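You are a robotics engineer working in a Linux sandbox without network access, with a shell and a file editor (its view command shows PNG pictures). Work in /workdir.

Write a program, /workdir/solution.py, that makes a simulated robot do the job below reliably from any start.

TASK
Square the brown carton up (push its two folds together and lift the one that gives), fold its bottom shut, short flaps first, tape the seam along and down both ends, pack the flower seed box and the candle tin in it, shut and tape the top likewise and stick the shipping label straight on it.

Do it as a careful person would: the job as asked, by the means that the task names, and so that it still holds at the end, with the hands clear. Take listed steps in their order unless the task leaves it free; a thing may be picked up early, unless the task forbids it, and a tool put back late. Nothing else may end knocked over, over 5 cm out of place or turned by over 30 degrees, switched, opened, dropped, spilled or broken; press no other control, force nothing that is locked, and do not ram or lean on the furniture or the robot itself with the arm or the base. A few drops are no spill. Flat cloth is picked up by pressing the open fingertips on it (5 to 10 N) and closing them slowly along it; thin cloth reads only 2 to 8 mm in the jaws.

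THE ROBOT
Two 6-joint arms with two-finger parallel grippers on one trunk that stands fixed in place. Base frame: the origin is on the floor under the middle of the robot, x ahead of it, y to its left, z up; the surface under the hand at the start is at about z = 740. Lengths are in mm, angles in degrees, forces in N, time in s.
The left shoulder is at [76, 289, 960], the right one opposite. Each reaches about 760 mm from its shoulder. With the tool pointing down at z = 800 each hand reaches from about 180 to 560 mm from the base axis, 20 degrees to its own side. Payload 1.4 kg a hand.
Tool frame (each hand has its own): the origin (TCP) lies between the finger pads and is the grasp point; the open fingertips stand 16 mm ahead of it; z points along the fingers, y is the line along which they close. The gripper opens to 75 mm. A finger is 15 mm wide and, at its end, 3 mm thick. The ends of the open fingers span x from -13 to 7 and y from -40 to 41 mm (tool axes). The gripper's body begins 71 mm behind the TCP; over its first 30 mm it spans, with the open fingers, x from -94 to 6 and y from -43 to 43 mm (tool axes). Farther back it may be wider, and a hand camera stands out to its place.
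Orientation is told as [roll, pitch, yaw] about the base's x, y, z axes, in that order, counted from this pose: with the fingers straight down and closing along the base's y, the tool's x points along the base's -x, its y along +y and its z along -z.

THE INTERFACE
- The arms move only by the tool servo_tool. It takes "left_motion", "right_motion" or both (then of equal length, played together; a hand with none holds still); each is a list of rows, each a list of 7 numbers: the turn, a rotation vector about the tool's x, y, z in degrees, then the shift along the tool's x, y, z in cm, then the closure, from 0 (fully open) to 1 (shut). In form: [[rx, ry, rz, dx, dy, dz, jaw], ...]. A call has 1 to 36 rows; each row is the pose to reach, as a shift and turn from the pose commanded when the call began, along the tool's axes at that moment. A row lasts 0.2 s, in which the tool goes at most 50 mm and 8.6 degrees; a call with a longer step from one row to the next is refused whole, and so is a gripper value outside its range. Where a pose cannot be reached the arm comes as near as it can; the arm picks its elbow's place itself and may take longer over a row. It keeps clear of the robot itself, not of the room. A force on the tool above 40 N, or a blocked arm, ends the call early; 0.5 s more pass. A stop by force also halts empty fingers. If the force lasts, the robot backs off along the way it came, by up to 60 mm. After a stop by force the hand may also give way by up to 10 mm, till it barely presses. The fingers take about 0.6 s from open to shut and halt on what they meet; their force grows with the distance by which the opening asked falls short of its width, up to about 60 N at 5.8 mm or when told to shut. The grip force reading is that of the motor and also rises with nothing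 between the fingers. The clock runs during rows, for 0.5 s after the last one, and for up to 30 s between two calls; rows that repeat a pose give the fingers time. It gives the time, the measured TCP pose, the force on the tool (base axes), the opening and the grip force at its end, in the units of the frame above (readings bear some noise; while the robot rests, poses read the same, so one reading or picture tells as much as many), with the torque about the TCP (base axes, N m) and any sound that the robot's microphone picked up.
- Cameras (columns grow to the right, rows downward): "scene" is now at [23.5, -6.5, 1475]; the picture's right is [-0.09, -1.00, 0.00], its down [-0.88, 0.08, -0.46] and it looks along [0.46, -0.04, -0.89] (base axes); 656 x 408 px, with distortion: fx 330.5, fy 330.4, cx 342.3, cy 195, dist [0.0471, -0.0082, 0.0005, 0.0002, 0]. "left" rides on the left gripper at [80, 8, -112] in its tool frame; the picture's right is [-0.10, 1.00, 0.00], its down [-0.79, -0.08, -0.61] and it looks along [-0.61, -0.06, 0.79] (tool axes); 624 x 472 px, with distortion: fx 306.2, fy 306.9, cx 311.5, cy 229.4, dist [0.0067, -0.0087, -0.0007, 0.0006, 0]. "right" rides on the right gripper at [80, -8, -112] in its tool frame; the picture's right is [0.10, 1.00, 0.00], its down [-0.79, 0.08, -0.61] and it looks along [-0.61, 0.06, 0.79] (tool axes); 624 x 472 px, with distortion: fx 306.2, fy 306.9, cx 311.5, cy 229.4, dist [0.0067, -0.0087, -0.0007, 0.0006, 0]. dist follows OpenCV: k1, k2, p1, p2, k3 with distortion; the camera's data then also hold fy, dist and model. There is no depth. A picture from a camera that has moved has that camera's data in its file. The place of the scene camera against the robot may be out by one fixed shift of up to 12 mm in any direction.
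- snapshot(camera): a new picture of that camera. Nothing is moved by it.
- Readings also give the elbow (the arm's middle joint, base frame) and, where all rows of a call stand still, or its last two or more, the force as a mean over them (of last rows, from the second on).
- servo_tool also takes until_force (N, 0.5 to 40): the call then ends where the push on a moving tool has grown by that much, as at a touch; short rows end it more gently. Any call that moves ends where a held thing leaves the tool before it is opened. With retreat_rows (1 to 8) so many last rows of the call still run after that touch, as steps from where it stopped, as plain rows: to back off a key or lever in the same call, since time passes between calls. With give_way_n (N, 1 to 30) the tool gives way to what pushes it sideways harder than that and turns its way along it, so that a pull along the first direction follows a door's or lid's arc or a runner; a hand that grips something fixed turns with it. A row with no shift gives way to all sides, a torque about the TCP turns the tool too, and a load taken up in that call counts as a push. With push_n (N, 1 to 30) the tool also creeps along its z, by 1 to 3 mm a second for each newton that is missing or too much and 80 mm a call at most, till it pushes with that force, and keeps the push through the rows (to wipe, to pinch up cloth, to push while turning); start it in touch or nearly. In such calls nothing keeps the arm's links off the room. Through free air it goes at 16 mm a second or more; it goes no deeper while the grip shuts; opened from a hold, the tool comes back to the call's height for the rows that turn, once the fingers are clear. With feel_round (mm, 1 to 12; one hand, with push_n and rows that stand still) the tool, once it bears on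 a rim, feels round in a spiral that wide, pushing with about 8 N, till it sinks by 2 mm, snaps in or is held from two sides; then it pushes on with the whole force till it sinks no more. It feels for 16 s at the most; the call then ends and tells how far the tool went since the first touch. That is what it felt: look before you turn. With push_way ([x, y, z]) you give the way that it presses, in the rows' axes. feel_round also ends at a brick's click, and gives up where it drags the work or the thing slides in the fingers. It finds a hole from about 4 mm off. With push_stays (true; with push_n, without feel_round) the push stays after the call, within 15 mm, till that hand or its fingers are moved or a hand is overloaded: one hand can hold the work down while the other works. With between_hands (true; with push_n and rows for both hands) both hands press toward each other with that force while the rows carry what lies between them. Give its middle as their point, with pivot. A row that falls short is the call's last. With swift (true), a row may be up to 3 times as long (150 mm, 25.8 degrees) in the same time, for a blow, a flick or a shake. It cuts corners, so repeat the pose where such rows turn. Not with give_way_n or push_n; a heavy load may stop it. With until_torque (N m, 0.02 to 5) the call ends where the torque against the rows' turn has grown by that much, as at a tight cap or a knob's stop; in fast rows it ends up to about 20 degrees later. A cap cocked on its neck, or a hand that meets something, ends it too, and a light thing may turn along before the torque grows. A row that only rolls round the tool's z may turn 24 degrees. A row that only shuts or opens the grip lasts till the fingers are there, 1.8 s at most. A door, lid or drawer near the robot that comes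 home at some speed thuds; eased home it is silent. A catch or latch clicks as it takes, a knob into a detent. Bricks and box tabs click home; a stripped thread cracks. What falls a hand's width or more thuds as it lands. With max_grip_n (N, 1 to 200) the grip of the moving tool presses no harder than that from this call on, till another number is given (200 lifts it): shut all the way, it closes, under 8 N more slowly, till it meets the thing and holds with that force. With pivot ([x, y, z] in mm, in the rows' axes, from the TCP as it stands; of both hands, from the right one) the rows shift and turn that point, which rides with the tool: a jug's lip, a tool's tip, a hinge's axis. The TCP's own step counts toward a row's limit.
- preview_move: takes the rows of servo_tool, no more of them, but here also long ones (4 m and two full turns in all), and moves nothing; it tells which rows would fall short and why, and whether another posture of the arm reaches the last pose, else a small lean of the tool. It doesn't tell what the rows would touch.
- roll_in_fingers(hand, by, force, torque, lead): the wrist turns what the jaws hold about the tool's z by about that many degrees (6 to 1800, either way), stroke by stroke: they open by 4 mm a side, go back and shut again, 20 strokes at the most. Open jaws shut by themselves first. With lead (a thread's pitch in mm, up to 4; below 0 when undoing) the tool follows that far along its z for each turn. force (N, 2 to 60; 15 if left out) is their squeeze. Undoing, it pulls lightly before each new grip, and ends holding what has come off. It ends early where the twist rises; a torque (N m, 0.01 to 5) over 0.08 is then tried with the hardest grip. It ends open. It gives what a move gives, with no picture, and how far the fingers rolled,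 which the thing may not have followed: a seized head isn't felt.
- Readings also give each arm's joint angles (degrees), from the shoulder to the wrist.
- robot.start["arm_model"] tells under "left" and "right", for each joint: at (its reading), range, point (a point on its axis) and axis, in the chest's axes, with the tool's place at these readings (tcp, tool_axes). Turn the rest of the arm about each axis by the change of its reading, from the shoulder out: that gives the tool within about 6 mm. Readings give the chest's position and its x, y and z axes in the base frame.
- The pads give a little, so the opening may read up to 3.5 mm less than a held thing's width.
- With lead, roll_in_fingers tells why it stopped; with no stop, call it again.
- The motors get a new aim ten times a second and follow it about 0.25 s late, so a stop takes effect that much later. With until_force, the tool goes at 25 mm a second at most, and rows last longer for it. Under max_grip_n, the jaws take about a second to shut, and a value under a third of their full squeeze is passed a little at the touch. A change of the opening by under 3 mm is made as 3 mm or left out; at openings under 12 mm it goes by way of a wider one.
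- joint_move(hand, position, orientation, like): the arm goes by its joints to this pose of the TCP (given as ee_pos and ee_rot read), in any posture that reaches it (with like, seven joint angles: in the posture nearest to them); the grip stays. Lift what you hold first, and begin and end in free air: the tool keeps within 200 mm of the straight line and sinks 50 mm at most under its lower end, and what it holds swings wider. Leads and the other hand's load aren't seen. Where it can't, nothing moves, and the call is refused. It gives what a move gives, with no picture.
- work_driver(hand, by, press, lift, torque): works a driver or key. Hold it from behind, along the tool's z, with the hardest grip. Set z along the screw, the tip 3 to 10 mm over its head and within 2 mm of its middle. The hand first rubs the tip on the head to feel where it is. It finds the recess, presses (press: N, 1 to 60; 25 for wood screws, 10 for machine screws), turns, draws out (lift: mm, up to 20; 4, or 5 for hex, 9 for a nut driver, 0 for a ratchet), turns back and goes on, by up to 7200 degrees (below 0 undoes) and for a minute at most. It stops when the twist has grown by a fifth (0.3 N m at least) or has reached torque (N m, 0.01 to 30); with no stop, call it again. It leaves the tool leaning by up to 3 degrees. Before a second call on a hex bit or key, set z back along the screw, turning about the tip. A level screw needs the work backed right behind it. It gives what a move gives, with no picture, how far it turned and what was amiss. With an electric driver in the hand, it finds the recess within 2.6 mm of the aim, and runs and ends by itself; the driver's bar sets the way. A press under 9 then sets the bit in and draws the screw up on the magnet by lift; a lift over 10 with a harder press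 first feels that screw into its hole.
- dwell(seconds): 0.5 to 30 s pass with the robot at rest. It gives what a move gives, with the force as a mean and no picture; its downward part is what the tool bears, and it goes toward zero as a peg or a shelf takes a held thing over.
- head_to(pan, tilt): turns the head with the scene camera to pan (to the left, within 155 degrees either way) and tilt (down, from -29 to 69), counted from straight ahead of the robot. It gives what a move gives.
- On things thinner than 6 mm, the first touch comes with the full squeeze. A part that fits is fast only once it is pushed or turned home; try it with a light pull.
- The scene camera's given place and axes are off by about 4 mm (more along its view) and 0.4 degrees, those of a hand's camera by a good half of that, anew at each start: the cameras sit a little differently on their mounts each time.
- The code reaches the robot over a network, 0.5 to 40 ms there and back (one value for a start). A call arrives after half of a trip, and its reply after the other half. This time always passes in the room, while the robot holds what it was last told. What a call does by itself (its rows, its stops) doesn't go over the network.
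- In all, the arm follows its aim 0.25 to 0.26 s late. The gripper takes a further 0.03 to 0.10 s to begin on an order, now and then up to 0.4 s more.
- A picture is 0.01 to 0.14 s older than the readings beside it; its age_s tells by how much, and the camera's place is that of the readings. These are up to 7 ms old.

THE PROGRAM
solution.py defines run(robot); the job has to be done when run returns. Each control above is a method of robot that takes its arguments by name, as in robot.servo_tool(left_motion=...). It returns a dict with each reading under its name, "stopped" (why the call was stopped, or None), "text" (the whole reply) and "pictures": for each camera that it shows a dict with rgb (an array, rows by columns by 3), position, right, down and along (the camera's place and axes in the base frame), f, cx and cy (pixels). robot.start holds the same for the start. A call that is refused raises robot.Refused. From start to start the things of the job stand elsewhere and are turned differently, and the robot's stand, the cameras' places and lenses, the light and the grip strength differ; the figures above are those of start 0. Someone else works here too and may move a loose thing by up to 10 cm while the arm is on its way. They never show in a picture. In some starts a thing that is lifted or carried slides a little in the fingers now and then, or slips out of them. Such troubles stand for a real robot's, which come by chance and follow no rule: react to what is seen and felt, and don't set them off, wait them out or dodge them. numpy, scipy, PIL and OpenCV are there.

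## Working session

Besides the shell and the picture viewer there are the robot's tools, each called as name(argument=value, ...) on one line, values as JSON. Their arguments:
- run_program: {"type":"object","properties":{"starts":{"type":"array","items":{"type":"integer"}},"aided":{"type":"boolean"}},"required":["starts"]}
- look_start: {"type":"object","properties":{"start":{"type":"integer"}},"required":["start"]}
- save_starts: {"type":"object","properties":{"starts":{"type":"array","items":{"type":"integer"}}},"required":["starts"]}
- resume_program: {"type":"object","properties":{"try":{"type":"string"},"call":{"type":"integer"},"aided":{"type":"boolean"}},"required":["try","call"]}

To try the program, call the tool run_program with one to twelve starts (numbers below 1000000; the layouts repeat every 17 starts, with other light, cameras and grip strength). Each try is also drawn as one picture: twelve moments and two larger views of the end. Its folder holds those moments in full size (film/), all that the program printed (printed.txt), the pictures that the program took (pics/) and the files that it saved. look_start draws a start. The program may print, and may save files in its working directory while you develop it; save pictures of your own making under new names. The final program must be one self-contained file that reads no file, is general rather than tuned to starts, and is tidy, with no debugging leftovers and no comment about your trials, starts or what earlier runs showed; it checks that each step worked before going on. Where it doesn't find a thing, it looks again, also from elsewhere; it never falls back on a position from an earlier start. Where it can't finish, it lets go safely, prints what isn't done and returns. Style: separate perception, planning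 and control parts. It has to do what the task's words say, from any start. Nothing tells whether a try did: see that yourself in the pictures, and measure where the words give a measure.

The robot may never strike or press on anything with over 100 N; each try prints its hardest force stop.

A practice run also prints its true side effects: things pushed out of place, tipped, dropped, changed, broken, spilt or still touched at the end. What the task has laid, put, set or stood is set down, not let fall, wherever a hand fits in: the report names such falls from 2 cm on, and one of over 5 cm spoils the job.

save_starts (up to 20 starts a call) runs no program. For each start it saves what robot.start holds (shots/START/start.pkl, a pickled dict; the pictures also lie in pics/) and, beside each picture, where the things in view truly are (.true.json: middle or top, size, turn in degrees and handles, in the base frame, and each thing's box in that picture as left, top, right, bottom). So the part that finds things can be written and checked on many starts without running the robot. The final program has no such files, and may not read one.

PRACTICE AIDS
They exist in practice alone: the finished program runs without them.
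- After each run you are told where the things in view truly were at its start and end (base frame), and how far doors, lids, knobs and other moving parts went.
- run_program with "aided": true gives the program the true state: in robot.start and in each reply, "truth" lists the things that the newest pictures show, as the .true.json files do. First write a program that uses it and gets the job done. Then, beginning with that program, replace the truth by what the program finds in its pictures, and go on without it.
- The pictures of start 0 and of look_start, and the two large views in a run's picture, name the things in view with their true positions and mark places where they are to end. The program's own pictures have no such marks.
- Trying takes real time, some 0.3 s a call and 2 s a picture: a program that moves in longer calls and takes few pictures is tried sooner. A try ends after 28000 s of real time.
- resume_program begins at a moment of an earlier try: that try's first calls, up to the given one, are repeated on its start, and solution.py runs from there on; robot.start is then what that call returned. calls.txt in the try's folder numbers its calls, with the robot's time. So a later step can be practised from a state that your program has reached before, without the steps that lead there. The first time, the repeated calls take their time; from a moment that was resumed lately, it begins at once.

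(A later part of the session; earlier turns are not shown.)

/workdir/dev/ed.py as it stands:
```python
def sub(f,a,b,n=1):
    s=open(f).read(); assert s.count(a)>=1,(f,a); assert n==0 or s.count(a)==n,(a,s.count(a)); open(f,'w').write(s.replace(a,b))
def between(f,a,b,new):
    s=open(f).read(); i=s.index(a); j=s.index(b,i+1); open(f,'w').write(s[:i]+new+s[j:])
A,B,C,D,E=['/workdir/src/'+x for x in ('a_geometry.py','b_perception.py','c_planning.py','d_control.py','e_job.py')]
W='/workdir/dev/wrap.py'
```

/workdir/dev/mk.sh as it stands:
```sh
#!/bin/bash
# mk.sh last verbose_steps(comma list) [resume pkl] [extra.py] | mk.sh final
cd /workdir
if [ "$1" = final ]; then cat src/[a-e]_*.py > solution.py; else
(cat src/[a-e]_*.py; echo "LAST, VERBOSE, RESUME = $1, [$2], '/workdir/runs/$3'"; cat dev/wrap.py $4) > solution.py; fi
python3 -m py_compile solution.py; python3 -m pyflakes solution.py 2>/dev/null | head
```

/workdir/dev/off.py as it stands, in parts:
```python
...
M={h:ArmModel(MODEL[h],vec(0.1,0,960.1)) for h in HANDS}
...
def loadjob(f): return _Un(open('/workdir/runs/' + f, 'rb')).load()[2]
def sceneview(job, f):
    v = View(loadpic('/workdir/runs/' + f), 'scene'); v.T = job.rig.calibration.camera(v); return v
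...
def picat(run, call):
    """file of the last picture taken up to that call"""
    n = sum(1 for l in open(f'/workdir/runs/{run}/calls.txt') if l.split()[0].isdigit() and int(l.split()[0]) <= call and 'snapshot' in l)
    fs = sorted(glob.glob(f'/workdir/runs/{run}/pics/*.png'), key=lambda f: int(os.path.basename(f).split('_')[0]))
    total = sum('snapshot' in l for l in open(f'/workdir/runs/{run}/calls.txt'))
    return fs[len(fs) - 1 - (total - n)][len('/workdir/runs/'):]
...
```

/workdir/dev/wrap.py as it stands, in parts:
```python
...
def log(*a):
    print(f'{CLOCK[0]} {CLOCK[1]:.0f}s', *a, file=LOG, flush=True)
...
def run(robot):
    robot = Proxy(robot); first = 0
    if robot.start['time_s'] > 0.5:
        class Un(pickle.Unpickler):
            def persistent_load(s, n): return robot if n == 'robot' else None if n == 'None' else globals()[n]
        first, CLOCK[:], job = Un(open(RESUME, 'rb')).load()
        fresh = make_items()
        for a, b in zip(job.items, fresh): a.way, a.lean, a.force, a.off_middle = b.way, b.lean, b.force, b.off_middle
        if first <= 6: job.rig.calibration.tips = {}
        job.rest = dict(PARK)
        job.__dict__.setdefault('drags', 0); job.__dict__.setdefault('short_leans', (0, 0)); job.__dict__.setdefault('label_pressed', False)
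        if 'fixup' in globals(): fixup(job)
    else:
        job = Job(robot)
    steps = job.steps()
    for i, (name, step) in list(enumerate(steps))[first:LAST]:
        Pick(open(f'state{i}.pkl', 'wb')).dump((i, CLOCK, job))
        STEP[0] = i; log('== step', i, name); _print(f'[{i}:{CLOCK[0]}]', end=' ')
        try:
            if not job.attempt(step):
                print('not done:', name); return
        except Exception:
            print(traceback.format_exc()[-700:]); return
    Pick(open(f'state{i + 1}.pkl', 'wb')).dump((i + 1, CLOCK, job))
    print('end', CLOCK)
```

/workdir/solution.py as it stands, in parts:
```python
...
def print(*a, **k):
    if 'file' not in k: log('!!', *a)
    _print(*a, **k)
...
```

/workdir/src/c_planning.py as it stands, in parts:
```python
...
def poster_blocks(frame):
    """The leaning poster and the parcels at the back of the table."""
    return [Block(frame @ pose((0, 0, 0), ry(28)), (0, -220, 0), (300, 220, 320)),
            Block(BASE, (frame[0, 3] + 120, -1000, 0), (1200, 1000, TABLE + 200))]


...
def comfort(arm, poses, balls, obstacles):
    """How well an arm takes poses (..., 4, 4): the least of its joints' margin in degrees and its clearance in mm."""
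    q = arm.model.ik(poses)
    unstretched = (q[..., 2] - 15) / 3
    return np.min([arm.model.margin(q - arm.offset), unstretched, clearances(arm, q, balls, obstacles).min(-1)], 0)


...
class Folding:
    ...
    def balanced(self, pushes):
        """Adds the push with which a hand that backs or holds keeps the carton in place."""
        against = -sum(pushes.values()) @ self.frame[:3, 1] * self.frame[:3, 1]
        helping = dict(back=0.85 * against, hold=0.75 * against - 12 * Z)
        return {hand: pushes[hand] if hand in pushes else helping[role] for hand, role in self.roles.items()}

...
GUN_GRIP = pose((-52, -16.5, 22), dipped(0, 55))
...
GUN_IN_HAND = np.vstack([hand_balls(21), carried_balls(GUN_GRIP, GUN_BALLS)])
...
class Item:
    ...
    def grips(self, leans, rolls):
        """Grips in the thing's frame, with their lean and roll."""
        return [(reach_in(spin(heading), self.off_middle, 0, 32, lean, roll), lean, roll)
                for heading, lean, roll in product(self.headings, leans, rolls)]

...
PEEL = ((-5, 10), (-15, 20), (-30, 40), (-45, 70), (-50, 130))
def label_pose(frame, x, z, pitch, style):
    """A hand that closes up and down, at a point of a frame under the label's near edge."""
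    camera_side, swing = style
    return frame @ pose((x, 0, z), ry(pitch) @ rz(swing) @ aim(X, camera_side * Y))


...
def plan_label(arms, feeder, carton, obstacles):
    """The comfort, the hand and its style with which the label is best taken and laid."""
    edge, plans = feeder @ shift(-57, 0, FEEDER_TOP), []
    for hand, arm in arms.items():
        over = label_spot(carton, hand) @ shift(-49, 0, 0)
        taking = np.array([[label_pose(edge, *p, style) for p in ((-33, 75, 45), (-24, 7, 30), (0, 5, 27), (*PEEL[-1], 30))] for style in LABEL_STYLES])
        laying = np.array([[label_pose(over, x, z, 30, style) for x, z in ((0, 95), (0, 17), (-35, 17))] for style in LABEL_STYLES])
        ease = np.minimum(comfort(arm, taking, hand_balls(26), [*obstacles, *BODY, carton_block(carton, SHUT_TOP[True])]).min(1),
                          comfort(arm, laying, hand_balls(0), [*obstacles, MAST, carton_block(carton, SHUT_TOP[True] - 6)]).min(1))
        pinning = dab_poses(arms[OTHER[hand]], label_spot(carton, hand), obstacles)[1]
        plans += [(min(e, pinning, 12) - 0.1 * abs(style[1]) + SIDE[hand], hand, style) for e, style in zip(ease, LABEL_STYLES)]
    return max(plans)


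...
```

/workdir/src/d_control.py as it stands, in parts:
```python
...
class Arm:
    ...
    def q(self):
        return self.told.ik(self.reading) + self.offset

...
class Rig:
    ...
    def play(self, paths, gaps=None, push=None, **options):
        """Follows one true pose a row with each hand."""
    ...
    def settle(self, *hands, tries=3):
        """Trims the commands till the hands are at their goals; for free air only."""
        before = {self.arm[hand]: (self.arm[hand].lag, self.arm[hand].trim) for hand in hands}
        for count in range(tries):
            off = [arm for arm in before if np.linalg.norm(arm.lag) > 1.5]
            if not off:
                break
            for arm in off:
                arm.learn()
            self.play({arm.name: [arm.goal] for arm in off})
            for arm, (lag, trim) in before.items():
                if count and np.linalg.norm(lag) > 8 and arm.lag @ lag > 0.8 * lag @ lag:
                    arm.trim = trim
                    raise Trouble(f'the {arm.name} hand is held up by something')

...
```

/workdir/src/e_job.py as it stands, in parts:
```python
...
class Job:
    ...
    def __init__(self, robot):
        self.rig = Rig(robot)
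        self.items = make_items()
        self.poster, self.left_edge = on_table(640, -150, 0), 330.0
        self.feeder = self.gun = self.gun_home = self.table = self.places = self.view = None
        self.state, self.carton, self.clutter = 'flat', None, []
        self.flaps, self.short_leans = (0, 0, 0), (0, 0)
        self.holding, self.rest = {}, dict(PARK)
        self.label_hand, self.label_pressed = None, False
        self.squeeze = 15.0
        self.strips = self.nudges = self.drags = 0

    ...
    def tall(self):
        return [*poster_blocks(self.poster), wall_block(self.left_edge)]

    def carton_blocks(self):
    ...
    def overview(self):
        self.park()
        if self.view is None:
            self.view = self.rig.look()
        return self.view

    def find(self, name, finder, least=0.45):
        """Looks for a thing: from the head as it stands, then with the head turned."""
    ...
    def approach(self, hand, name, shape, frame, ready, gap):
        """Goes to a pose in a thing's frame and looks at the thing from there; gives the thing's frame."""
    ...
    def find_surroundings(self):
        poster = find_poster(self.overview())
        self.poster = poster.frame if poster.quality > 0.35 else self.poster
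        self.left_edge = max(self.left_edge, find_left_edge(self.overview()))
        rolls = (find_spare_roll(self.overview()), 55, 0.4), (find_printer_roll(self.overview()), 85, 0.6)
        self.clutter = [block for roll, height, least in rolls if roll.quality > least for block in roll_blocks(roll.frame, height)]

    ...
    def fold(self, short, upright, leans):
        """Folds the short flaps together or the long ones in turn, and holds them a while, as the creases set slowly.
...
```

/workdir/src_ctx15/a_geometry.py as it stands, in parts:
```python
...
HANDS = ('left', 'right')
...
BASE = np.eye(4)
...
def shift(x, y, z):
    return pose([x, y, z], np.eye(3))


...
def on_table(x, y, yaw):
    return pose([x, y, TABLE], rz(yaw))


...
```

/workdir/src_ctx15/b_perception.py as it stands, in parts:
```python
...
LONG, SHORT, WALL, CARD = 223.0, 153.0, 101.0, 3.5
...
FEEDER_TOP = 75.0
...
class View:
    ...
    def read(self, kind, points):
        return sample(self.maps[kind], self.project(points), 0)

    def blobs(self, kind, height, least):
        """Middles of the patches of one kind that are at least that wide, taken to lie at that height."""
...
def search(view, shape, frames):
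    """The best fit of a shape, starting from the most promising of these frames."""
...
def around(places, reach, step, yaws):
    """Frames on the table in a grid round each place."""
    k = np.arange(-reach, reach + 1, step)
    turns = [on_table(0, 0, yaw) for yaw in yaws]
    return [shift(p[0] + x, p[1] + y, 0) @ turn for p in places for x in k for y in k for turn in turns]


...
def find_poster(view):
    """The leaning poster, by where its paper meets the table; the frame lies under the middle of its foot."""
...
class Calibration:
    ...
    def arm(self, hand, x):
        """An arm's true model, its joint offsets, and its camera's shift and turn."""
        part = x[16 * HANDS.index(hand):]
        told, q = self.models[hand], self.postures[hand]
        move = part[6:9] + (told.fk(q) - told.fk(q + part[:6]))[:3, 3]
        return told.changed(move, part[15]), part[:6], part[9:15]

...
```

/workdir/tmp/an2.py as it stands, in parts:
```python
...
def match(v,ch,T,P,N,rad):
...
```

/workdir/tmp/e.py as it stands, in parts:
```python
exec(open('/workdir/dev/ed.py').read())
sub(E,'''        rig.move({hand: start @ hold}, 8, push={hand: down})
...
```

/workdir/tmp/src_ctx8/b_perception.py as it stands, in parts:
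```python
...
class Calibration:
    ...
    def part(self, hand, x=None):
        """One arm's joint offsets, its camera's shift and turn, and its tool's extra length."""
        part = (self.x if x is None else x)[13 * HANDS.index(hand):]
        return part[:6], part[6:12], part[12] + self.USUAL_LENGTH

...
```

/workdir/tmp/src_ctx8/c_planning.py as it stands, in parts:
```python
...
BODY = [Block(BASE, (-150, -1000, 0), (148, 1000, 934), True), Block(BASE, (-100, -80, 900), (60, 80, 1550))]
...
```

```bash
cd /workdir; python3 - <<'EOF'
exec(open('dev/ed.py').read())
sub(D,"if count and np.linalg.norm(lag) > 8 and","if count and np.linalg.norm(arm.lag) > 12 and")
EOF
grep "SHORT\|FORCE\|STOP" runs/11[47]_*/log.txt | cut -c6-150; sed -n 666,680p runs/118_start121/calls.txt | tr '\n' ';'; for r in runs/11[47]_*; do echo $r $(sed -n '/== step 9/,/== step 10/p' $r/log.txt | grep "find carton" | sed 's/.*\] \[/[/; s/ q.*//' | tr -d '. \n' | wc -c) $(sed -n '/== step 9/,/== step 10/p;/== step 14/,/== step 15/p' $r/log.txt | grep "find carton" | sed 's/.*\] \[ *[0-9]*\.//; s/\].*//; s/\. */,/g; s/ //g; s/,$//' | tr '\n' ' '); done | cut -c10-
```

```text
114_start115/log.txt:959 1004s STOP stopped in row 1 (right hand): the held thing left the tool; the commanded pose is now the measured one ('rig
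114_start118/log.txt:114 145s STOP stopped in row 6 (left hand): the held thing left the tool; the commanded pose is now the measured one ('left'
114_start118/log.txt:641 667s STOP stopped in row 14 (right hand): the held thing left the tool; the commanded pose is now the measured one ('rig
114_start119/log.txt:906 943s FORCE left -8,10,28 at 414,-69,885 q 49,30,0,94,21,111,63
114_start119/log.txt:908 944s FORCE left -10,9,28 at 414,-69,884 q 49,31,0,94,21,111,63
114_start119/log.txt:910 945s FORCE left -9,8,26 at 414,-69,884 q 49,31,0,94,21,111,63
114_start119/log.txt:912 946s FORCE left -8,9,26 at 414,-69,884 q 49,31,0,94,21,111,63
114_start120/log.txt:482 549s STOP stopped in row 1 (right hand): the held thing left the tool; the commanded pose is now the measured one ('righ
114_start133/log.txt:990 999s STOP stopped in row 1 (right hand): the held thing left the tool; the commanded pose is now the measured one ('righ
117_start129/log.txt:72 107s STOP stopped in row 6 (left hand): the held thing left the tool; the commanded pose is now the measured one ('left',
117_start135/log.txt:958 974s STOP stopped in row 1 (right hand): the held thing left the tool; the commanded pose is now the measured one ('righ
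666 670.7 s preview_move;667 671.6 s servo_tool;668 671.6 s preview_move;669 672.5 s servo_tool;670 672.6 s preview_move;671 673.5 s servo_tool;672 673.5 s preview_move;673 674.8 s servo_tool;674 675.6 s joint_move;675 675.6 s preview_move;676 678.1 s servo_tool;677 678.1 s preview_move;678 679.0 s servo_tool;679 679.1 s preview_move;680 680.0 s servo_tool;start115 35 4,7,2 86,6,-2 89,-3,4 81,51,61 3,4,3 87,4,-3 86,-3,4 90,49,60
start118 34 4,4,1 89,2,0 86,-3,2 86,49,53 4,3,2 86,3,-1 88,-2,2 83,-2,1 90,46,55
start119 37 2,-5,0 86,-6,-2 86,-4,3 79,49,55 3,4,2 88,4,-1 89,-3,4 90,18,55 88,51,55
start120 35 2,5,1 88,1,-3 85,-3,1 81,52,55 2,3,2 85,2,1 87,-4,2 89,45,53
start122 46 3,5,-1 87,1,-3 83,-2,0 79,19,57 81,54,58 3,4,1 88,4,-2 85,-4,3 87,45,54
start124 36 2,5,-1 89,3,-2 85,-3,3 79,53,55 2,3,0 88,2,-0 85,-4,2 88,50,53
start127 36 2,6,-1 86,3,-2 92,-3,2 79,47,55 3,4,2 88,3,-1 88,-5,2 89,21,53 89,46,54
start133 37 2,5,-3 89,2,-4 87,-1,-0 81,48,53 3,3,0 87,2,-0 88,-3,2 88,49,53
start121 46 3,4,-0 86,3,-2 86,-3,3 80,25,53 81,58,52
start123 37 1,4,-1 86,0,-1 87,-2,-0 82,55,55 3,3,1 86,2,-1 88,-2,2 88,47,53
start129 37 2,3,-2 88,-0,-3 87,1,-1 81,45,52 3,3,0 85,3,-1 88,-4,2 89,46,53
start132 35 5,6,2 84,5,-0 85,-3,4 82,47,57 5,5,3 86,4,-2 85,-3,4 89,48,58
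start135 35 3,5,1 87,5,-1 84,-2,3 82,51,52 4,3,1 86,3,-1 88,-2,2 89,51,53
start139 35 5,7,0 86,5,-2 85,-4,4 81,55,54 3,5,0 87,5,-3 84,-4,4 89,50,54
start152 35 4,6,1 88,4,-0 85,-3,3 82,48,52 4,4,2 88,3,-3 86,-3,3 91,51,54
```

```bash
cd /workdir; dev/mk.sh final; wc solution.py; awk 'length>140{print FILENAME": "FNR": "length}' solution.py | tr '\n' ' '; python3 - <<'EOF'
import ast,re,collections
s=open('/workdir/solution.py').read(); t=ast.parse(s)
words=collections.Counter(re.findall(r'[A-Za-z_]\w*',s))
names=[n.name for n in ast.walk(t) if isinstance(n,(ast.FunctionDef,ast.ClassDef))]
names+=[x.id for n in t.body if isinstance(n,ast.Assign) for g in n.targets for x in ast.walk(g) if isinstance(x,ast.Name)]
names+=[x.attr for x in ast.walk(t) if isinstance(x,ast.Attribute) and isinstance(x.ctx,ast.Store)]
print('unused',sorted({n for n in names if words[n]<2}))
loads={x.attr for x in ast.walk(t) if isinstance(x,ast.Attribute) and isinstance(x.ctx,ast.Load)}
print('never read',{x.attr for x in ast.walk(t) if isinstance(x,ast.Attribute) and isinstance(x.ctx,ast.Store)}-loads)
L=s.split('\n')
for i,l in enumerate(L):
    if re.match(r'(def|class|# ==) ?',l) and i>2 and not (L[i-1]=='' and (L[i-2]=='' or L[i-2].startswith('# =='))) : print('blank',i+1,l[:50])
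    if '#' in l: print(i+1,l.strip()[:30],l.strip()[-40:])
EOF
grep -n "print(\|open(\|imwrite\|pickle\|truth\|sleep" solution.py; sed -n 1,30p solution.py
```

```text
  2652  16032 129440 solution.py
solution.py: 596: 146 solution.py: 1374: 152 solution.py: 2065: 163 solution.py: 2309: 142 solution.py: 2345: 141 solution.py: 2363: 142 solution.py: 2522: 142 solution.py: 2535: 141 unused ['WALL']
never read set()
blank 18 # ================================================
18 # ============================ =============================== geometry
256 # ============================ ============================= perception
372 # Shapes: each gives, for the  , convex solids in a frame on the table.
blank 374 def carton_solids(corner=90.0, upper=(0, 0, 0, 0),
686 # The flat carton is the targe the arms and the cameras are calibrated.
blank 688 def flat_outline():
846 # ============================ =============================== planning
1033 # Poses of the hands for each  he frame of the thing that is worked on.
1432 # ============================ ================================ control
1686 # ============================ ================================ the job
1855 # What is in the way, and look # What is in the way, and looking.
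1975 # Getting ready. # Getting ready.
2026 # The two things to be packed. # The two things to be packed.
2123 # From a flat carton to a tube  carton to a tube that stands bottom up.
2240 # Shutting an end. # Shutting an end.
2479 # Turning the carton over. # Turning the carton over.
2514 # The label. # The label.
2607 # Getting out of trouble. # Getting out of trouble.
2604:            print('the label is not straight')
2632:                print('trouble:', trouble)
2639:                        print('trouble:', more)
2650:            print('not done:', '; '.join(name for name, _ in steps[i:]))
2652:    print('done')
"""Makes up a flat carton, packs it, tapes it shut and labels it, with two arms.

The parts: geometry, perception, planning, control, and the job itself. Lengths are in mm, angles in
degrees, forces in N. A frame or pose is a 4 x 4 matrix in the robot's base frame.
"""
import copy
import math
import re
from functools import cached_property
from itertools import product

import cv2
import numpy as np
from scipy import ndimage
from scipy.optimize import least_squares, minimize
from scipy.spatial.transform import Rotation

# ======================================================================================== geometry

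TABLE = 740.0
HANDS = ('left', 'right')
SIDE = dict(left=1, right=-1)
OTHER = dict(left='right', right='left')
OPENING = 75.0
X, Y, Z = np.eye(3)
BASE = np.eye(4)


class Trouble(Exception):
    """A step did not go as it should."""
```

```bash
cd /workdir; cat runs/*/printed.txt | grep -o "trouble: .*" | sed 's/row [0-9]*//' | sort | uniq -c | sort -rn | head -14; python3 - <<'EOF'
import glob,re,numpy as np
for f in sorted(glob.glob('/workdir/runs/*/log.txt')):
    last=None
    for l in open(f):
        if ' grip right 2' in l or ' grip right 3' in l: last=None
        m=re.search(r'find tape gun \[(.*?)\]',l)
        if m:
            p=np.array(m[1].split(),float)
            if last is not None and np.linalg.norm((p-last)[:2])>20: print(f[14:28],l.split()[0],last,p)
            last=p
EOF
grep -l "carton has been moved" runs/*/printed.txt | cut -c6-18 | tr '\n' ' '
```

```text
     63 trouble: the right hand is held up by something
     38 trouble: the right arm has no free way
     30 trouble: stopped in  (left hand): the arm was blocked
     17 trouble: the flap is not between the fingers
     16 trouble: the left hand is held up by something
     16 trouble: stopped in  (right hand): the held thing left the tool
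     12 trouble: stopped in  (left hand): the held thing left the tool
     11 trouble: the tape gun does not sit well in the hand
     10 trouble: the flower seed box has been moved
     10 trouble: stopped in  (left hand): the arm was blocked (hand on something outside)
      8 trouble: the flower seed box is not to be seen
      7 trouble: the tape does not come off the roll
      7 trouble: the left hand has come down on something
      7 trouble: the candle tin has been moved
061_start15/p 062_start15/p 066_start0/pr 081_start44/p 
```

```bash
cd /workdir; grep -n "WALL" src/*.py | cut -c1-170; awk 'length>140' solution.py; sed -n 1,115p src/b_perception.py
```

```text
src/b_perception.py:3:LONG, SHORT, WALL, CARD = 223.0, 153.0, 101.0, 3.5
    return search(view, feeder_shape, around(view.blobs('dark', 60, 40), 60, 10, yaws) + around(view.blobs('pale', FEEDER_TOP, 40), 20, 10, yaws))
        taking = np.array([[label_pose(edge, *p, style) for p in ((-33, 75, 45), (-24, 7, 30), (0, 5, 27), (*PEEL[-1], 30))] for style in LABEL_STYLES])
        again = np.max([comfort(self.rig.left, frames @ g, balls, obstacles) for g, _, _ in item.grips([item.lean], [0])[::3 if len(item.headings) > 2 else 1]], 0)
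            rig.play(*[{hand: [part(hand, mark) for mark in marks] for hand in HANDS} for part in (fold.at, fold.gap)], fold.balanced(pushes))
        across, along = (self.places.top_across, self.places.top_along) if upright else (self.places.bottom_across, self.places.bottom_along)
        return comfort(self.rig.right, shift(0, 0, 35) @ np.array(frames) @ GUN_GRIP, GUN_IN_HAND, [*self.tall, *self.carton_blocks(), *BODY])
            ease = min(plan_label(self.rig.arm, self.feeder, shift(0, short, 0) @ frame, self.tall)[0] for short in (0, -20 * np.sign(aside)))
        self.feeder = self.approach(hand, 'shipping label', feeder_shape, self.feeder, label_pose(BASE, -90, FEEDER_TOP + 75, 45, style), 26)
# ====================================================================================== perception

LONG, SHORT, WALL, CARD = 223.0, 153.0, 101.0, 3.5
SHORT_HINGE, LONG_HINGE, SHORT_TIP, LONG_TIP = 47.0, 50.5, 124.0, 127.0
CLOSED_END = LONG_HINGE + CARD / 2
ROLLER = vec(141, -51, 28)
FEEDER_TOP = 75.0


def sample(image, px, outside=np.nan):
    """Bilinear values of a float image at pixel positions (..., 2)."""
    flat = np.asarray(px, np.float32).reshape(-1, 2)
    grid = np.vstack([flat, np.zeros((-len(flat) % 1024, 2), np.float32)]).reshape(-1, 1024, 2)
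    out = cv2.remap(image, grid[..., 0], grid[..., 1], cv2.INTER_LINEAR,
                    borderMode=cv2.BORDER_CONSTANT, borderValue=outside)
    return out.ravel()[:len(flat)].reshape(np.shape(px)[:-1])


def without_cast(rgb):
    """Takes out a camera's colour cast; at its lower edge each camera sees the grey robot."""
    height, width, _ = rgb.shape
    grey = rgb[int(0.85 * height):, int(0.35 * width):int(0.65 * width)].reshape(-1, 3) + 1
    return rgb / np.median(grey / grey[:, 1:2], 0)


class View:
    """A picture with its camera: projects points, casts rays and tells what its pixels look like."""

    def __init__(self, picture, name, tool=None):
        self.name, self.tool = name, tool
        self.rgb = np.ascontiguousarray(picture['rgb'], np.uint8)
        self.K = np.array([[picture['f'], 0, picture['cx']], [0, picture.get('fy', picture['f']), picture['cy']], [0, 0, 1.0]])
        self.dist = np.array(picture.get('dist', np.zeros(5)), float)
        U, _, Vt = np.linalg.svd(np.column_stack([picture['right'], picture['down'], picture['along']]))
        self.T = self.told = pose(picture['position'], U @ Vt)
        self.smooth = without_cast(cv2.GaussianBlur(self.rgb.astype(np.float32), (0, 0), 0.7))
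        r, g, _ = np.moveaxis(self.smooth, -1, 0)
        self.warm = (r - g) / (r + g + 10)
        self.hidden = np.zeros(self.warm.shape, np.uint8)

    @cached_property
    def tones(self):
        """Redness, blueness and brightness on a log scale, counted from those of the green table."""
        r, g, b = np.moveaxis(np.log(self.smooth + 4), -1, 0)
        tones = np.stack([r - g, b - g, g])
        table = (np.abs(tones[0] + 0.23) < 0.1) & (np.abs(tones[1] + 0.12) < 0.08) & (g > 3.8)
        usual = np.median(tones[:, table], axis=1) if table.sum() > 3000 else vec(-0.22, -0.12, 4.6)
        return (tones - usual[:, None, None]).astype(np.float32)

    @cached_property
    def maps(self):
        """For each kind of surface, from -1 where a pixel is not of it to 1 where it is; 0 where the robot hides it."""
        red, blue, light = self.tones
        brown = 0.35 * red - 0.94 * blue
        tint = np.hypot(red, blue)
        neutral = 1.6 - np.hypot(red - 0.24, blue - 0.09) / 0.14
        paper = cv2.morphologyEx(light, cv2.MORPH_CLOSE, np.ones((5, 5) if self.name == 'scene' else (9, 9), np.uint8))
        shaded = np.where((light < -1.0) & (red > 0.2), 0.55, 0)
        shares = dict(card=np.maximum(np.minimum(red / 0.45, brown / 0.3), shaded), thing=tint / 0.23, table=1 - tint / 0.23,
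                      green=np.minimum(-red / 0.12, -blue / 0.14), yellow=(-blue - 0.2) / 0.8,
                      pale=np.minimum(paper / 0.55, neutral + 0.5), dark=np.minimum(-light / 0.55, neutral + 0.3))
        return {name: np.float32(np.clip(5 * share - 2.5, -1, 1) * (self.hidden == 0)) for name, share in shares.items()}

    def hide(self, solids):
        for solid in solids:
            ahead = solid[(solid - self.T[:3, 3]) @ self.T[:3, 2] > 20]
            if len(ahead) > 2:
                cv2.fillConvexPoly(self.hidden, cv2.convexHull(self.project(ahead).round().astype(np.int32)), 1)

    def project(self, points, T=None):
        T = self.T if T is None else T
        c = (np.asarray(points, float) - T[:3, 3]) @ T[:3, :3]
        z = np.maximum(c[..., 2], 1.0)
        x, y = c[..., 0] / z, c[..., 1] / z
        r2 = np.minimum(x * x + y * y, 4.0)
        k1, k2, p1, p2, k3 = self.dist
        g = 1 + r2 * (k1 + r2 * (k2 + r2 * k3))
        xd = x * g + 2 * p1 * x * y + p2 * (r2 + 2 * x * x)
        yd = y * g + p1 * (r2 + 2 * y * y) + 2 * p2 * x * y
        return np.stack([self.K[0, 0] * xd + self.K[0, 2], self.K[1, 1] * yd + self.K[1, 2]], -1)

    def on_level(self, px, height):
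        """Where the rays of these pixels are at that height over the table."""
        flat = cv2.undistortPoints(np.asarray(px, float).reshape(-1, 1, 2), self.K, self.dist).reshape(-1, 2)
        rays = np.c_[flat, np.ones(len(flat))] @ self.T[:3, :3].T
        return self.T[:3, 3] + rays * ((TABLE + height - self.T[2, 3]) / np.minimum(rays[:, 2], -1e-3))[:, None]

    def read(self, kind, points):
        return sample(self.maps[kind], self.project(points), 0)

    def blobs(self, kind, height, least):
        """Middles of the patches of one kind that are at least that wide, taken to lie at that height."""
        mask = cv2.morphologyEx((self.maps[kind] > 0).astype(np.uint8), cv2.MORPH_CLOSE, np.ones((5, 5), np.uint8))
        _, _, stats, centres = cv2.connectedComponentsWithStats(mask)
        places = self.on_level(centres, height)
        widths = np.sqrt(stats[:, cv2.CC_STAT_AREA]) * ((places - self.T[:3, 3]) @ self.T[:3, 2]) / self.K[0, 0]
        near = (np.abs(places[:, 0] - 500) < 350) & (np.abs(places[:, 1]) < 850)
        return places[1:][((widths > least) & near)[1:]]

    def normals(self, points, along, outward, T):
        """Pixel positions of edge points and the unit normals of their edges in the picture."""
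        p = self.project(points, T)
        t = self.project(points + along, T) - p
        n = np.c_[t[:, 1], -t[:, 0]] / (np.linalg.norm(t, axis=1)[:, None] + 1e-9)
        return p, n * np.sign(((self.project(points + outward, T) - p) * n).sum(1))[:, None]

    def card_edges(self, p, n, reach):
        """Where brown card meets the green table along each normal; and which were found."""
        s = np.arange(-reach - 2.5, reach + 2.6, 0.5)
        warm = np.nan_to_num(sample(self.warm, p[:, None] + n[:, None] * s[:, None]))
        fall = (warm[:, 4:-6] - warm[:, 6:-4]) * ((warm[:, :-10] > 0.05) & (warm[:, 10:] < -0.04))
        weight = np.maximum(fall, 0) * (np.abs(np.arange(fall.shape[1]) - fall.argmax(1)[:, None]) <= 3)
        off = (weight * s[5:-5]).sum(1) / np.maximum(weight.sum(1), 1e-9)
        return p + n * off[:, None], fall.max(1) > 0.02
```

```bash
cd /workdir; python3 - <<'EOF'
exec(open('dev/ed.py').read())
sub(B,"LONG, SHORT, WALL, CARD = 223.0, 153.0, 101.0, 3.5","LONG, SHORT, CARD = 223.0, 153.0, 3.5")
sub(B,"    return search(view, feeder_shape, around(view.blobs('dark', 60, 40), 60, 10, yaws) + around(view.blobs('pale', FEEDER_TOP, 40), 20, 10, yaws))",
"""    guesses = around(view.blobs('dark', 60, 40), 60, 10, yaws) + around(view.blobs('pale', FEEDER_TOP, 40), 20, 10, yaws)
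    return search(view, feeder_shape, guesses)""")
sub(C,"""    edge, plans = feeder @ shift(-57, 0, FEEDER_TOP), []
""","""    edge, plans = feeder @ shift(-57, 0, FEEDER_TOP), []
    way = ((-33, 75, 45), (-24, 7, 30), (0, 5, 27), (*PEEL[-1], 30))
""")
sub(C,"for p in ((-33, 75, 45), (-24, 7, 30), (0, 5, 27), (*PEEL[-1], 30))] for style","for p in way] for style")
sub(E,"""        again = np.max([comfort(self.rig.left, frames @ g, balls, obstacles) for g, _, _ in item.grips([item.lean], [0])[::3 if len(item.headings) > 2 else 1]], 0)
""","""        later_grips = item.grips([item.lean], [0])[::3 if len(item.headings) > 2 else 1]
        again = np.max([comfort(self.rig.left, frames @ later, balls, obstacles) for later, _, _ in later_grips], 0)
""")
sub(E,"""            rig.play(*[{hand: [part(hand, mark) for mark in marks] for hand in HANDS} for part in (fold.at, fold.gap)], fold.balanced(pushes))
""","""            paths, gaps = ({hand: [part(hand, mark) for mark in marks] for hand in HANDS} for part in (fold.at, fold.gap))
            rig.play(paths, gaps, fold.balanced(pushes))
""")
sub(E,"""        across, along = (self.places.top_across, self.places.top_along) if upright else (self.places.bottom_across, self.places.bottom_along)
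""","""        places = self.places
        across, along = (places.top_across, places.top_along) if upright else (places.bottom_across, places.bottom_along)
""")
sub(E,"""        return comfort(self.rig.right, shift(0, 0, 35) @ np.array(frames) @ GUN_GRIP, GUN_IN_HAND, [*self.tall, *self.carton_blocks(), *BODY])
""","""        lifted = shift(0, 0, 35) @ np.array(frames) @ GUN_GRIP
        return comfort(self.rig.right, lifted, GUN_IN_HAND, [*self.tall, *self.carton_blocks(), *BODY])
""")
sub(E,"""            ease = min(plan_label(self.rig.arm, self.feeder, shift(0, short, 0) @ frame, self.tall)[0] for short in (0, -20 * np.sign(aside)))
""","""            short = shift(0, -20 * np.sign(aside), 0) @ frame
            ease = min(plan_label(self.rig.arm, self.feeder, place, self.tall)[0] for place in (frame, short))
""")
sub(E,"""        self.feeder = self.approach(hand, 'shipping label', feeder_shape, self.feeder, label_pose(BASE, -90, FEEDER_TOP + 75, 45, style), 26)
""","""        ready = label_pose(BASE, -90, FEEDER_TOP + 75, 45, style)
        self.feeder = self.approach(hand, 'shipping label', feeder_shape, self.feeder, ready, 26)
""")
sub(E,"self.poster, self.left_edge = on_table(640, -150, 0), 330.0","self.backdrop, self.left_edge = [], self.rig.left.told.foot[1] + 30")
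sub(E,"return [*poster_blocks(self.poster), wall_block","return [*self.backdrop, wall_block")
sub(E,"""        poster = find_poster(self.overview())
        self.poster = poster.frame if poster.quality > 0.35 else self.poster
""","""        with suppress(Trouble):
            self.backdrop = poster_blocks(self.find('poster', find_poster, 0.35).frame)
""")
sub(A,"from functools import","from contextlib import suppress\nfrom functools import")
sub(W,"job.__dict__.setdefault('drags', 0);","job.__dict__.setdefault('drags', 0); 'poster' in job.__dict__ and setattr(job, 'backdrop', poster_blocks(job.poster));")
EOF
python3 - <<'EOF'
exec(open('/workdir/dev/off.py').read())
print(M['left'].foot); q=[]
for d in sorted(glob.glob('/workdir/runs/11[47]_*')+glob.glob('/workdir/runs/10[35]_*')):
    r=d.split('/')[-1]; j=loadjob(r+'/state1.pkl'); v=sceneview(j,picat(r,6)); s=find_poster(v); q.append((int(r.split('start')[1])%17,round(float(s.quality),2),int(j.left_edge),round(j.rig.left.told.foot[1])))
print(sorted(q))
EOF
grep -n "self.poster" src/*.py; grep -n "def find_left_edge" -A12 src/b_perception.py; grep -n "^PARK" src/*.py
```

```text
[ 60.1 300.  960.1]
[(0, 0.98, 484, 300), (0, 1.0, 476, 300), (1, 0.93, 340, 300), (1, 0.95, 330, 300), (2, 0.9, 344, 300), (2, 0.92, 344, 300), (3, 0.72, 396, 300), (3, 0.76, 384, 300), (3, 0.76, 388, 300), (4, 0.95, 428, 300), (4, 0.96, 448, 300), (5, 0.93, 348, 300), (5, 0.96, 340, 300), (6, 0.93, 380, 300), (7, 0.95, 384, 300), (8, 0.92, 432, 300), (8, 0.95, 460, 300), (9, 0.96, 330, 300), (10, 0.95, 436, 300), (10, 1.0, 432, 300), (11, 0.93, 396, 300), (12, 0.9, 444, 300), (13, 0.91, 340, 300), (13, 0.91, 340, 300), (13, 0.97, 344, 300), (14, 0.93, 348, 300), (14, 0.97, 356, 300), (15, 0.99, 472, 300), (16, 0.89, 344, 300), (16, 0.93, 332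, 300), (16, 0.96, 330, 300), (16, 0.97, 340, 300)]
385:def find_left_edge(view):
386-    """How far to the left the table is seen to reach."""
387-    xs, ys = np.arange(300, 900, 5.0), np.arange(200, 600, 4.0)
388-    bare = view.read('table', np.stack(np.broadcast_arrays(xs[:, None], ys[None], TABLE), -1)) > 0.2
389-    return np.percentile((ndimage.binary_opening(bare, np.ones((3, 3))) * ys).max(1), 80)
390-
391-
392-def tape_length(view, carton, top):
393-    """How far the tape is seen to run from the far end of the seam, along it and on down the near wall."""
394-    red, blue, _ = view.tones
395-    way = np.arange(8.0, LONG + 70, 4)
396-    middle = np.c_[np.maximum(LONG / 2 - way, -LONG / 2 - 2), 0 * way, top - np.maximum(way - LONG, 0)]
397-    on, off = (sample(0.35 * red - 0.94 * blue, view.project(apply(carton, middle[:, None] + np.outer(ys, Y))))
src/c_planning.py:190:PARK = dict(left=pose((215, 300, 1000), from_rpy((0, -5, 0))), right=pose((200, -520, 990), from_rpy((0, -5, -50))))
```

```bash
cd /workdir && cat dev/mk.sh && dev/mk.sh final && python3 -m pyflakes solution.py; awk 'length>140' solution.py | wc -l; wc solution.py; tail -60 solution.py
```

```text
#!/bin/bash
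# mk.sh last verbose_steps(comma list) [resume pkl] [extra.py] | mk.sh final
cd /workdir
if [ "$1" = final ]; then cat src/[a-e]_*.py > solution.py; else
(cat src/[a-e]_*.py; echo "LAST, VERBOSE, RESUME = $1, [$2], '/workdir/runs/$3'"; cat dev/wrap.py $4) > solution.py; fi
python3 -m py_compile solution.py; python3 -m pyflakes solution.py 2>/dev/null | head
0
  2661  16055 129651 solution.py
        carton = facing(self.carton.frame, 0)
        guesses = [carton @ shift(x, y, 0) for x in range(-40, 41, 10) for y in range(-50, 51, 10)]
        stuck = search(self.overview(), label_shape(SHUT_TOP[True]), guesses)
        x, y, yaw = place_of(inv(carton) @ stuck.frame)
        if stuck.quality < 0.5 or abs(x) > 70 or abs(y) > 60:
            self.lay_label() if self.label_hand else self.take_label()
            return False
        if not self.label_pressed:
            self.dab('left' if stuck.frame[1, 3] > 0 else 'right', carton @ shift(x, y, SHUT_TOP[True]))
            return False
        if abs(wrap(yaw, 180)) > 8:
            print('the label is not straight')
        return True

    # Getting out of trouble.

    def withdraw(self):
        """Lifts the hands clear of the work and sets down what they hold."""
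        rig = self.rig
        for hand, arm in rig.arm.items():
            if hand in self.holding and (arm.width < 8 or not arm.gripping):
                self.release(hand, OPENING)
            if apart(arm.pose, self.rest[hand]) > 60:
                arm.goal, arm.push, arm.trim = arm.pose, np.zeros(3), np.zeros(6)
                keep = hand in self.holding or self.rest[hand] is not PARK[hand]
                rig.move({hand: arm.pose}, rows=4, gaps=None if keep else {hand: max(arm.gap, min(arm.width + 12, OPENING))})
                rig.move({hand: shift(0, 0, 50) @ arm.goal @ shift(0, 0, -30)}, 15)
        for hand, (item, _) in list(self.holding.items()):
            self.put_down(hand) if item else self.put_gun_back()
        self.view = None
        self.park()

    def attempt(self, step):
        troubles = 0
        for _ in range(14):
            try:
                if step():
                    return True
            except Trouble as trouble:
                print('trouble:', trouble)
                troubles += 1
                for _ in range(3):
                    try:
                        self.withdraw()
                        break
                    except Trouble as more:
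                        print('trouble:', more)
                if troubles > 4:
                    break
        return False


def run(robot):
    job = Job(robot)
    steps = job.steps()
    for i, (_, step) in enumerate(steps):
        if not job.attempt(step):
            print('not done:', '; '.join(name for name, _ in steps[i:]))
            return
    print('done')
python3.13: No module named pyflakes
```

```bash
cd /workdir && cat > dev/names.py <<'EOF'
import ast, builtins, re, symtable
src = open('/workdir/solution.py').read()
top = symtable.symtable(src, 'solution.py', 'exec')
defined = {s.get_name() for s in top.get_symbols() if s.is_assigned() or s.is_imported() or s.is_namespace()}
def walk(t):
    for s in t.get_symbols():
        if s.is_global() and s.is_referenced() and s.get_name() not in defined and not hasattr(builtins, s.get_name()):
            print('undefined', s.get_name(), 'in', t.get_name())
    for c in t.get_children(): walk(c)
walk(top)
for n in sorted(defined):
    if len(re.findall(r'\b%s\b' % n, src)) < 2: print('unused', n)
tree = ast.parse(src)
for c in ast.walk(tree):
    if isinstance(c, ast.ClassDef):
        for f in c.body:
            if isinstance(f, ast.FunctionDef) and not f.name.startswith('__') and len(re.findall(r'\b%s\b' % f.name, src)) < 2: print('unused method', c.name, f.name)
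stored = {n.attr for n in ast.walk(tree) if isinstance(n, ast.Attribute) and isinstance(n.ctx, ast.Store)}
loaded = {n.attr for n in ast.walk(tree) if isinstance(n, ast.Attribute) and isinstance(n.ctx, ast.Load)}
print('stored only', stored - loaded)
EOF
python3 dev/names.py; head -30 solution.py; python3 -c "import solution"; cp -r src src_ctx17
```

```text
stored only set()
"""Makes up a flat carton, packs it, tapes it shut and labels it, with two arms.

The parts: geometry, perception, planning, control, and the job itself. Lengths are in mm, angles in
degrees, forces in N. A frame or pose is a 4 x 4 matrix in the robot's base frame.
"""
import copy
import math
import re
from contextlib import suppress
from functools import cached_property
from itertools import product

import cv2
import numpy as np
from scipy import ndimage
from scipy.optimize import least_squares, minimize
from scipy.spatial.transform import Rotation

# ======================================================================================== geometry

TABLE = 740.0
HANDS = ('left', 'right')
SIDE = dict(left=1, right=-1)
OTHER = dict(left='right', right='left')
OPENING = 75.0
X, Y, Z = np.eye(3)
BASE = np.eye(4)


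class Trouble(Exception):
```

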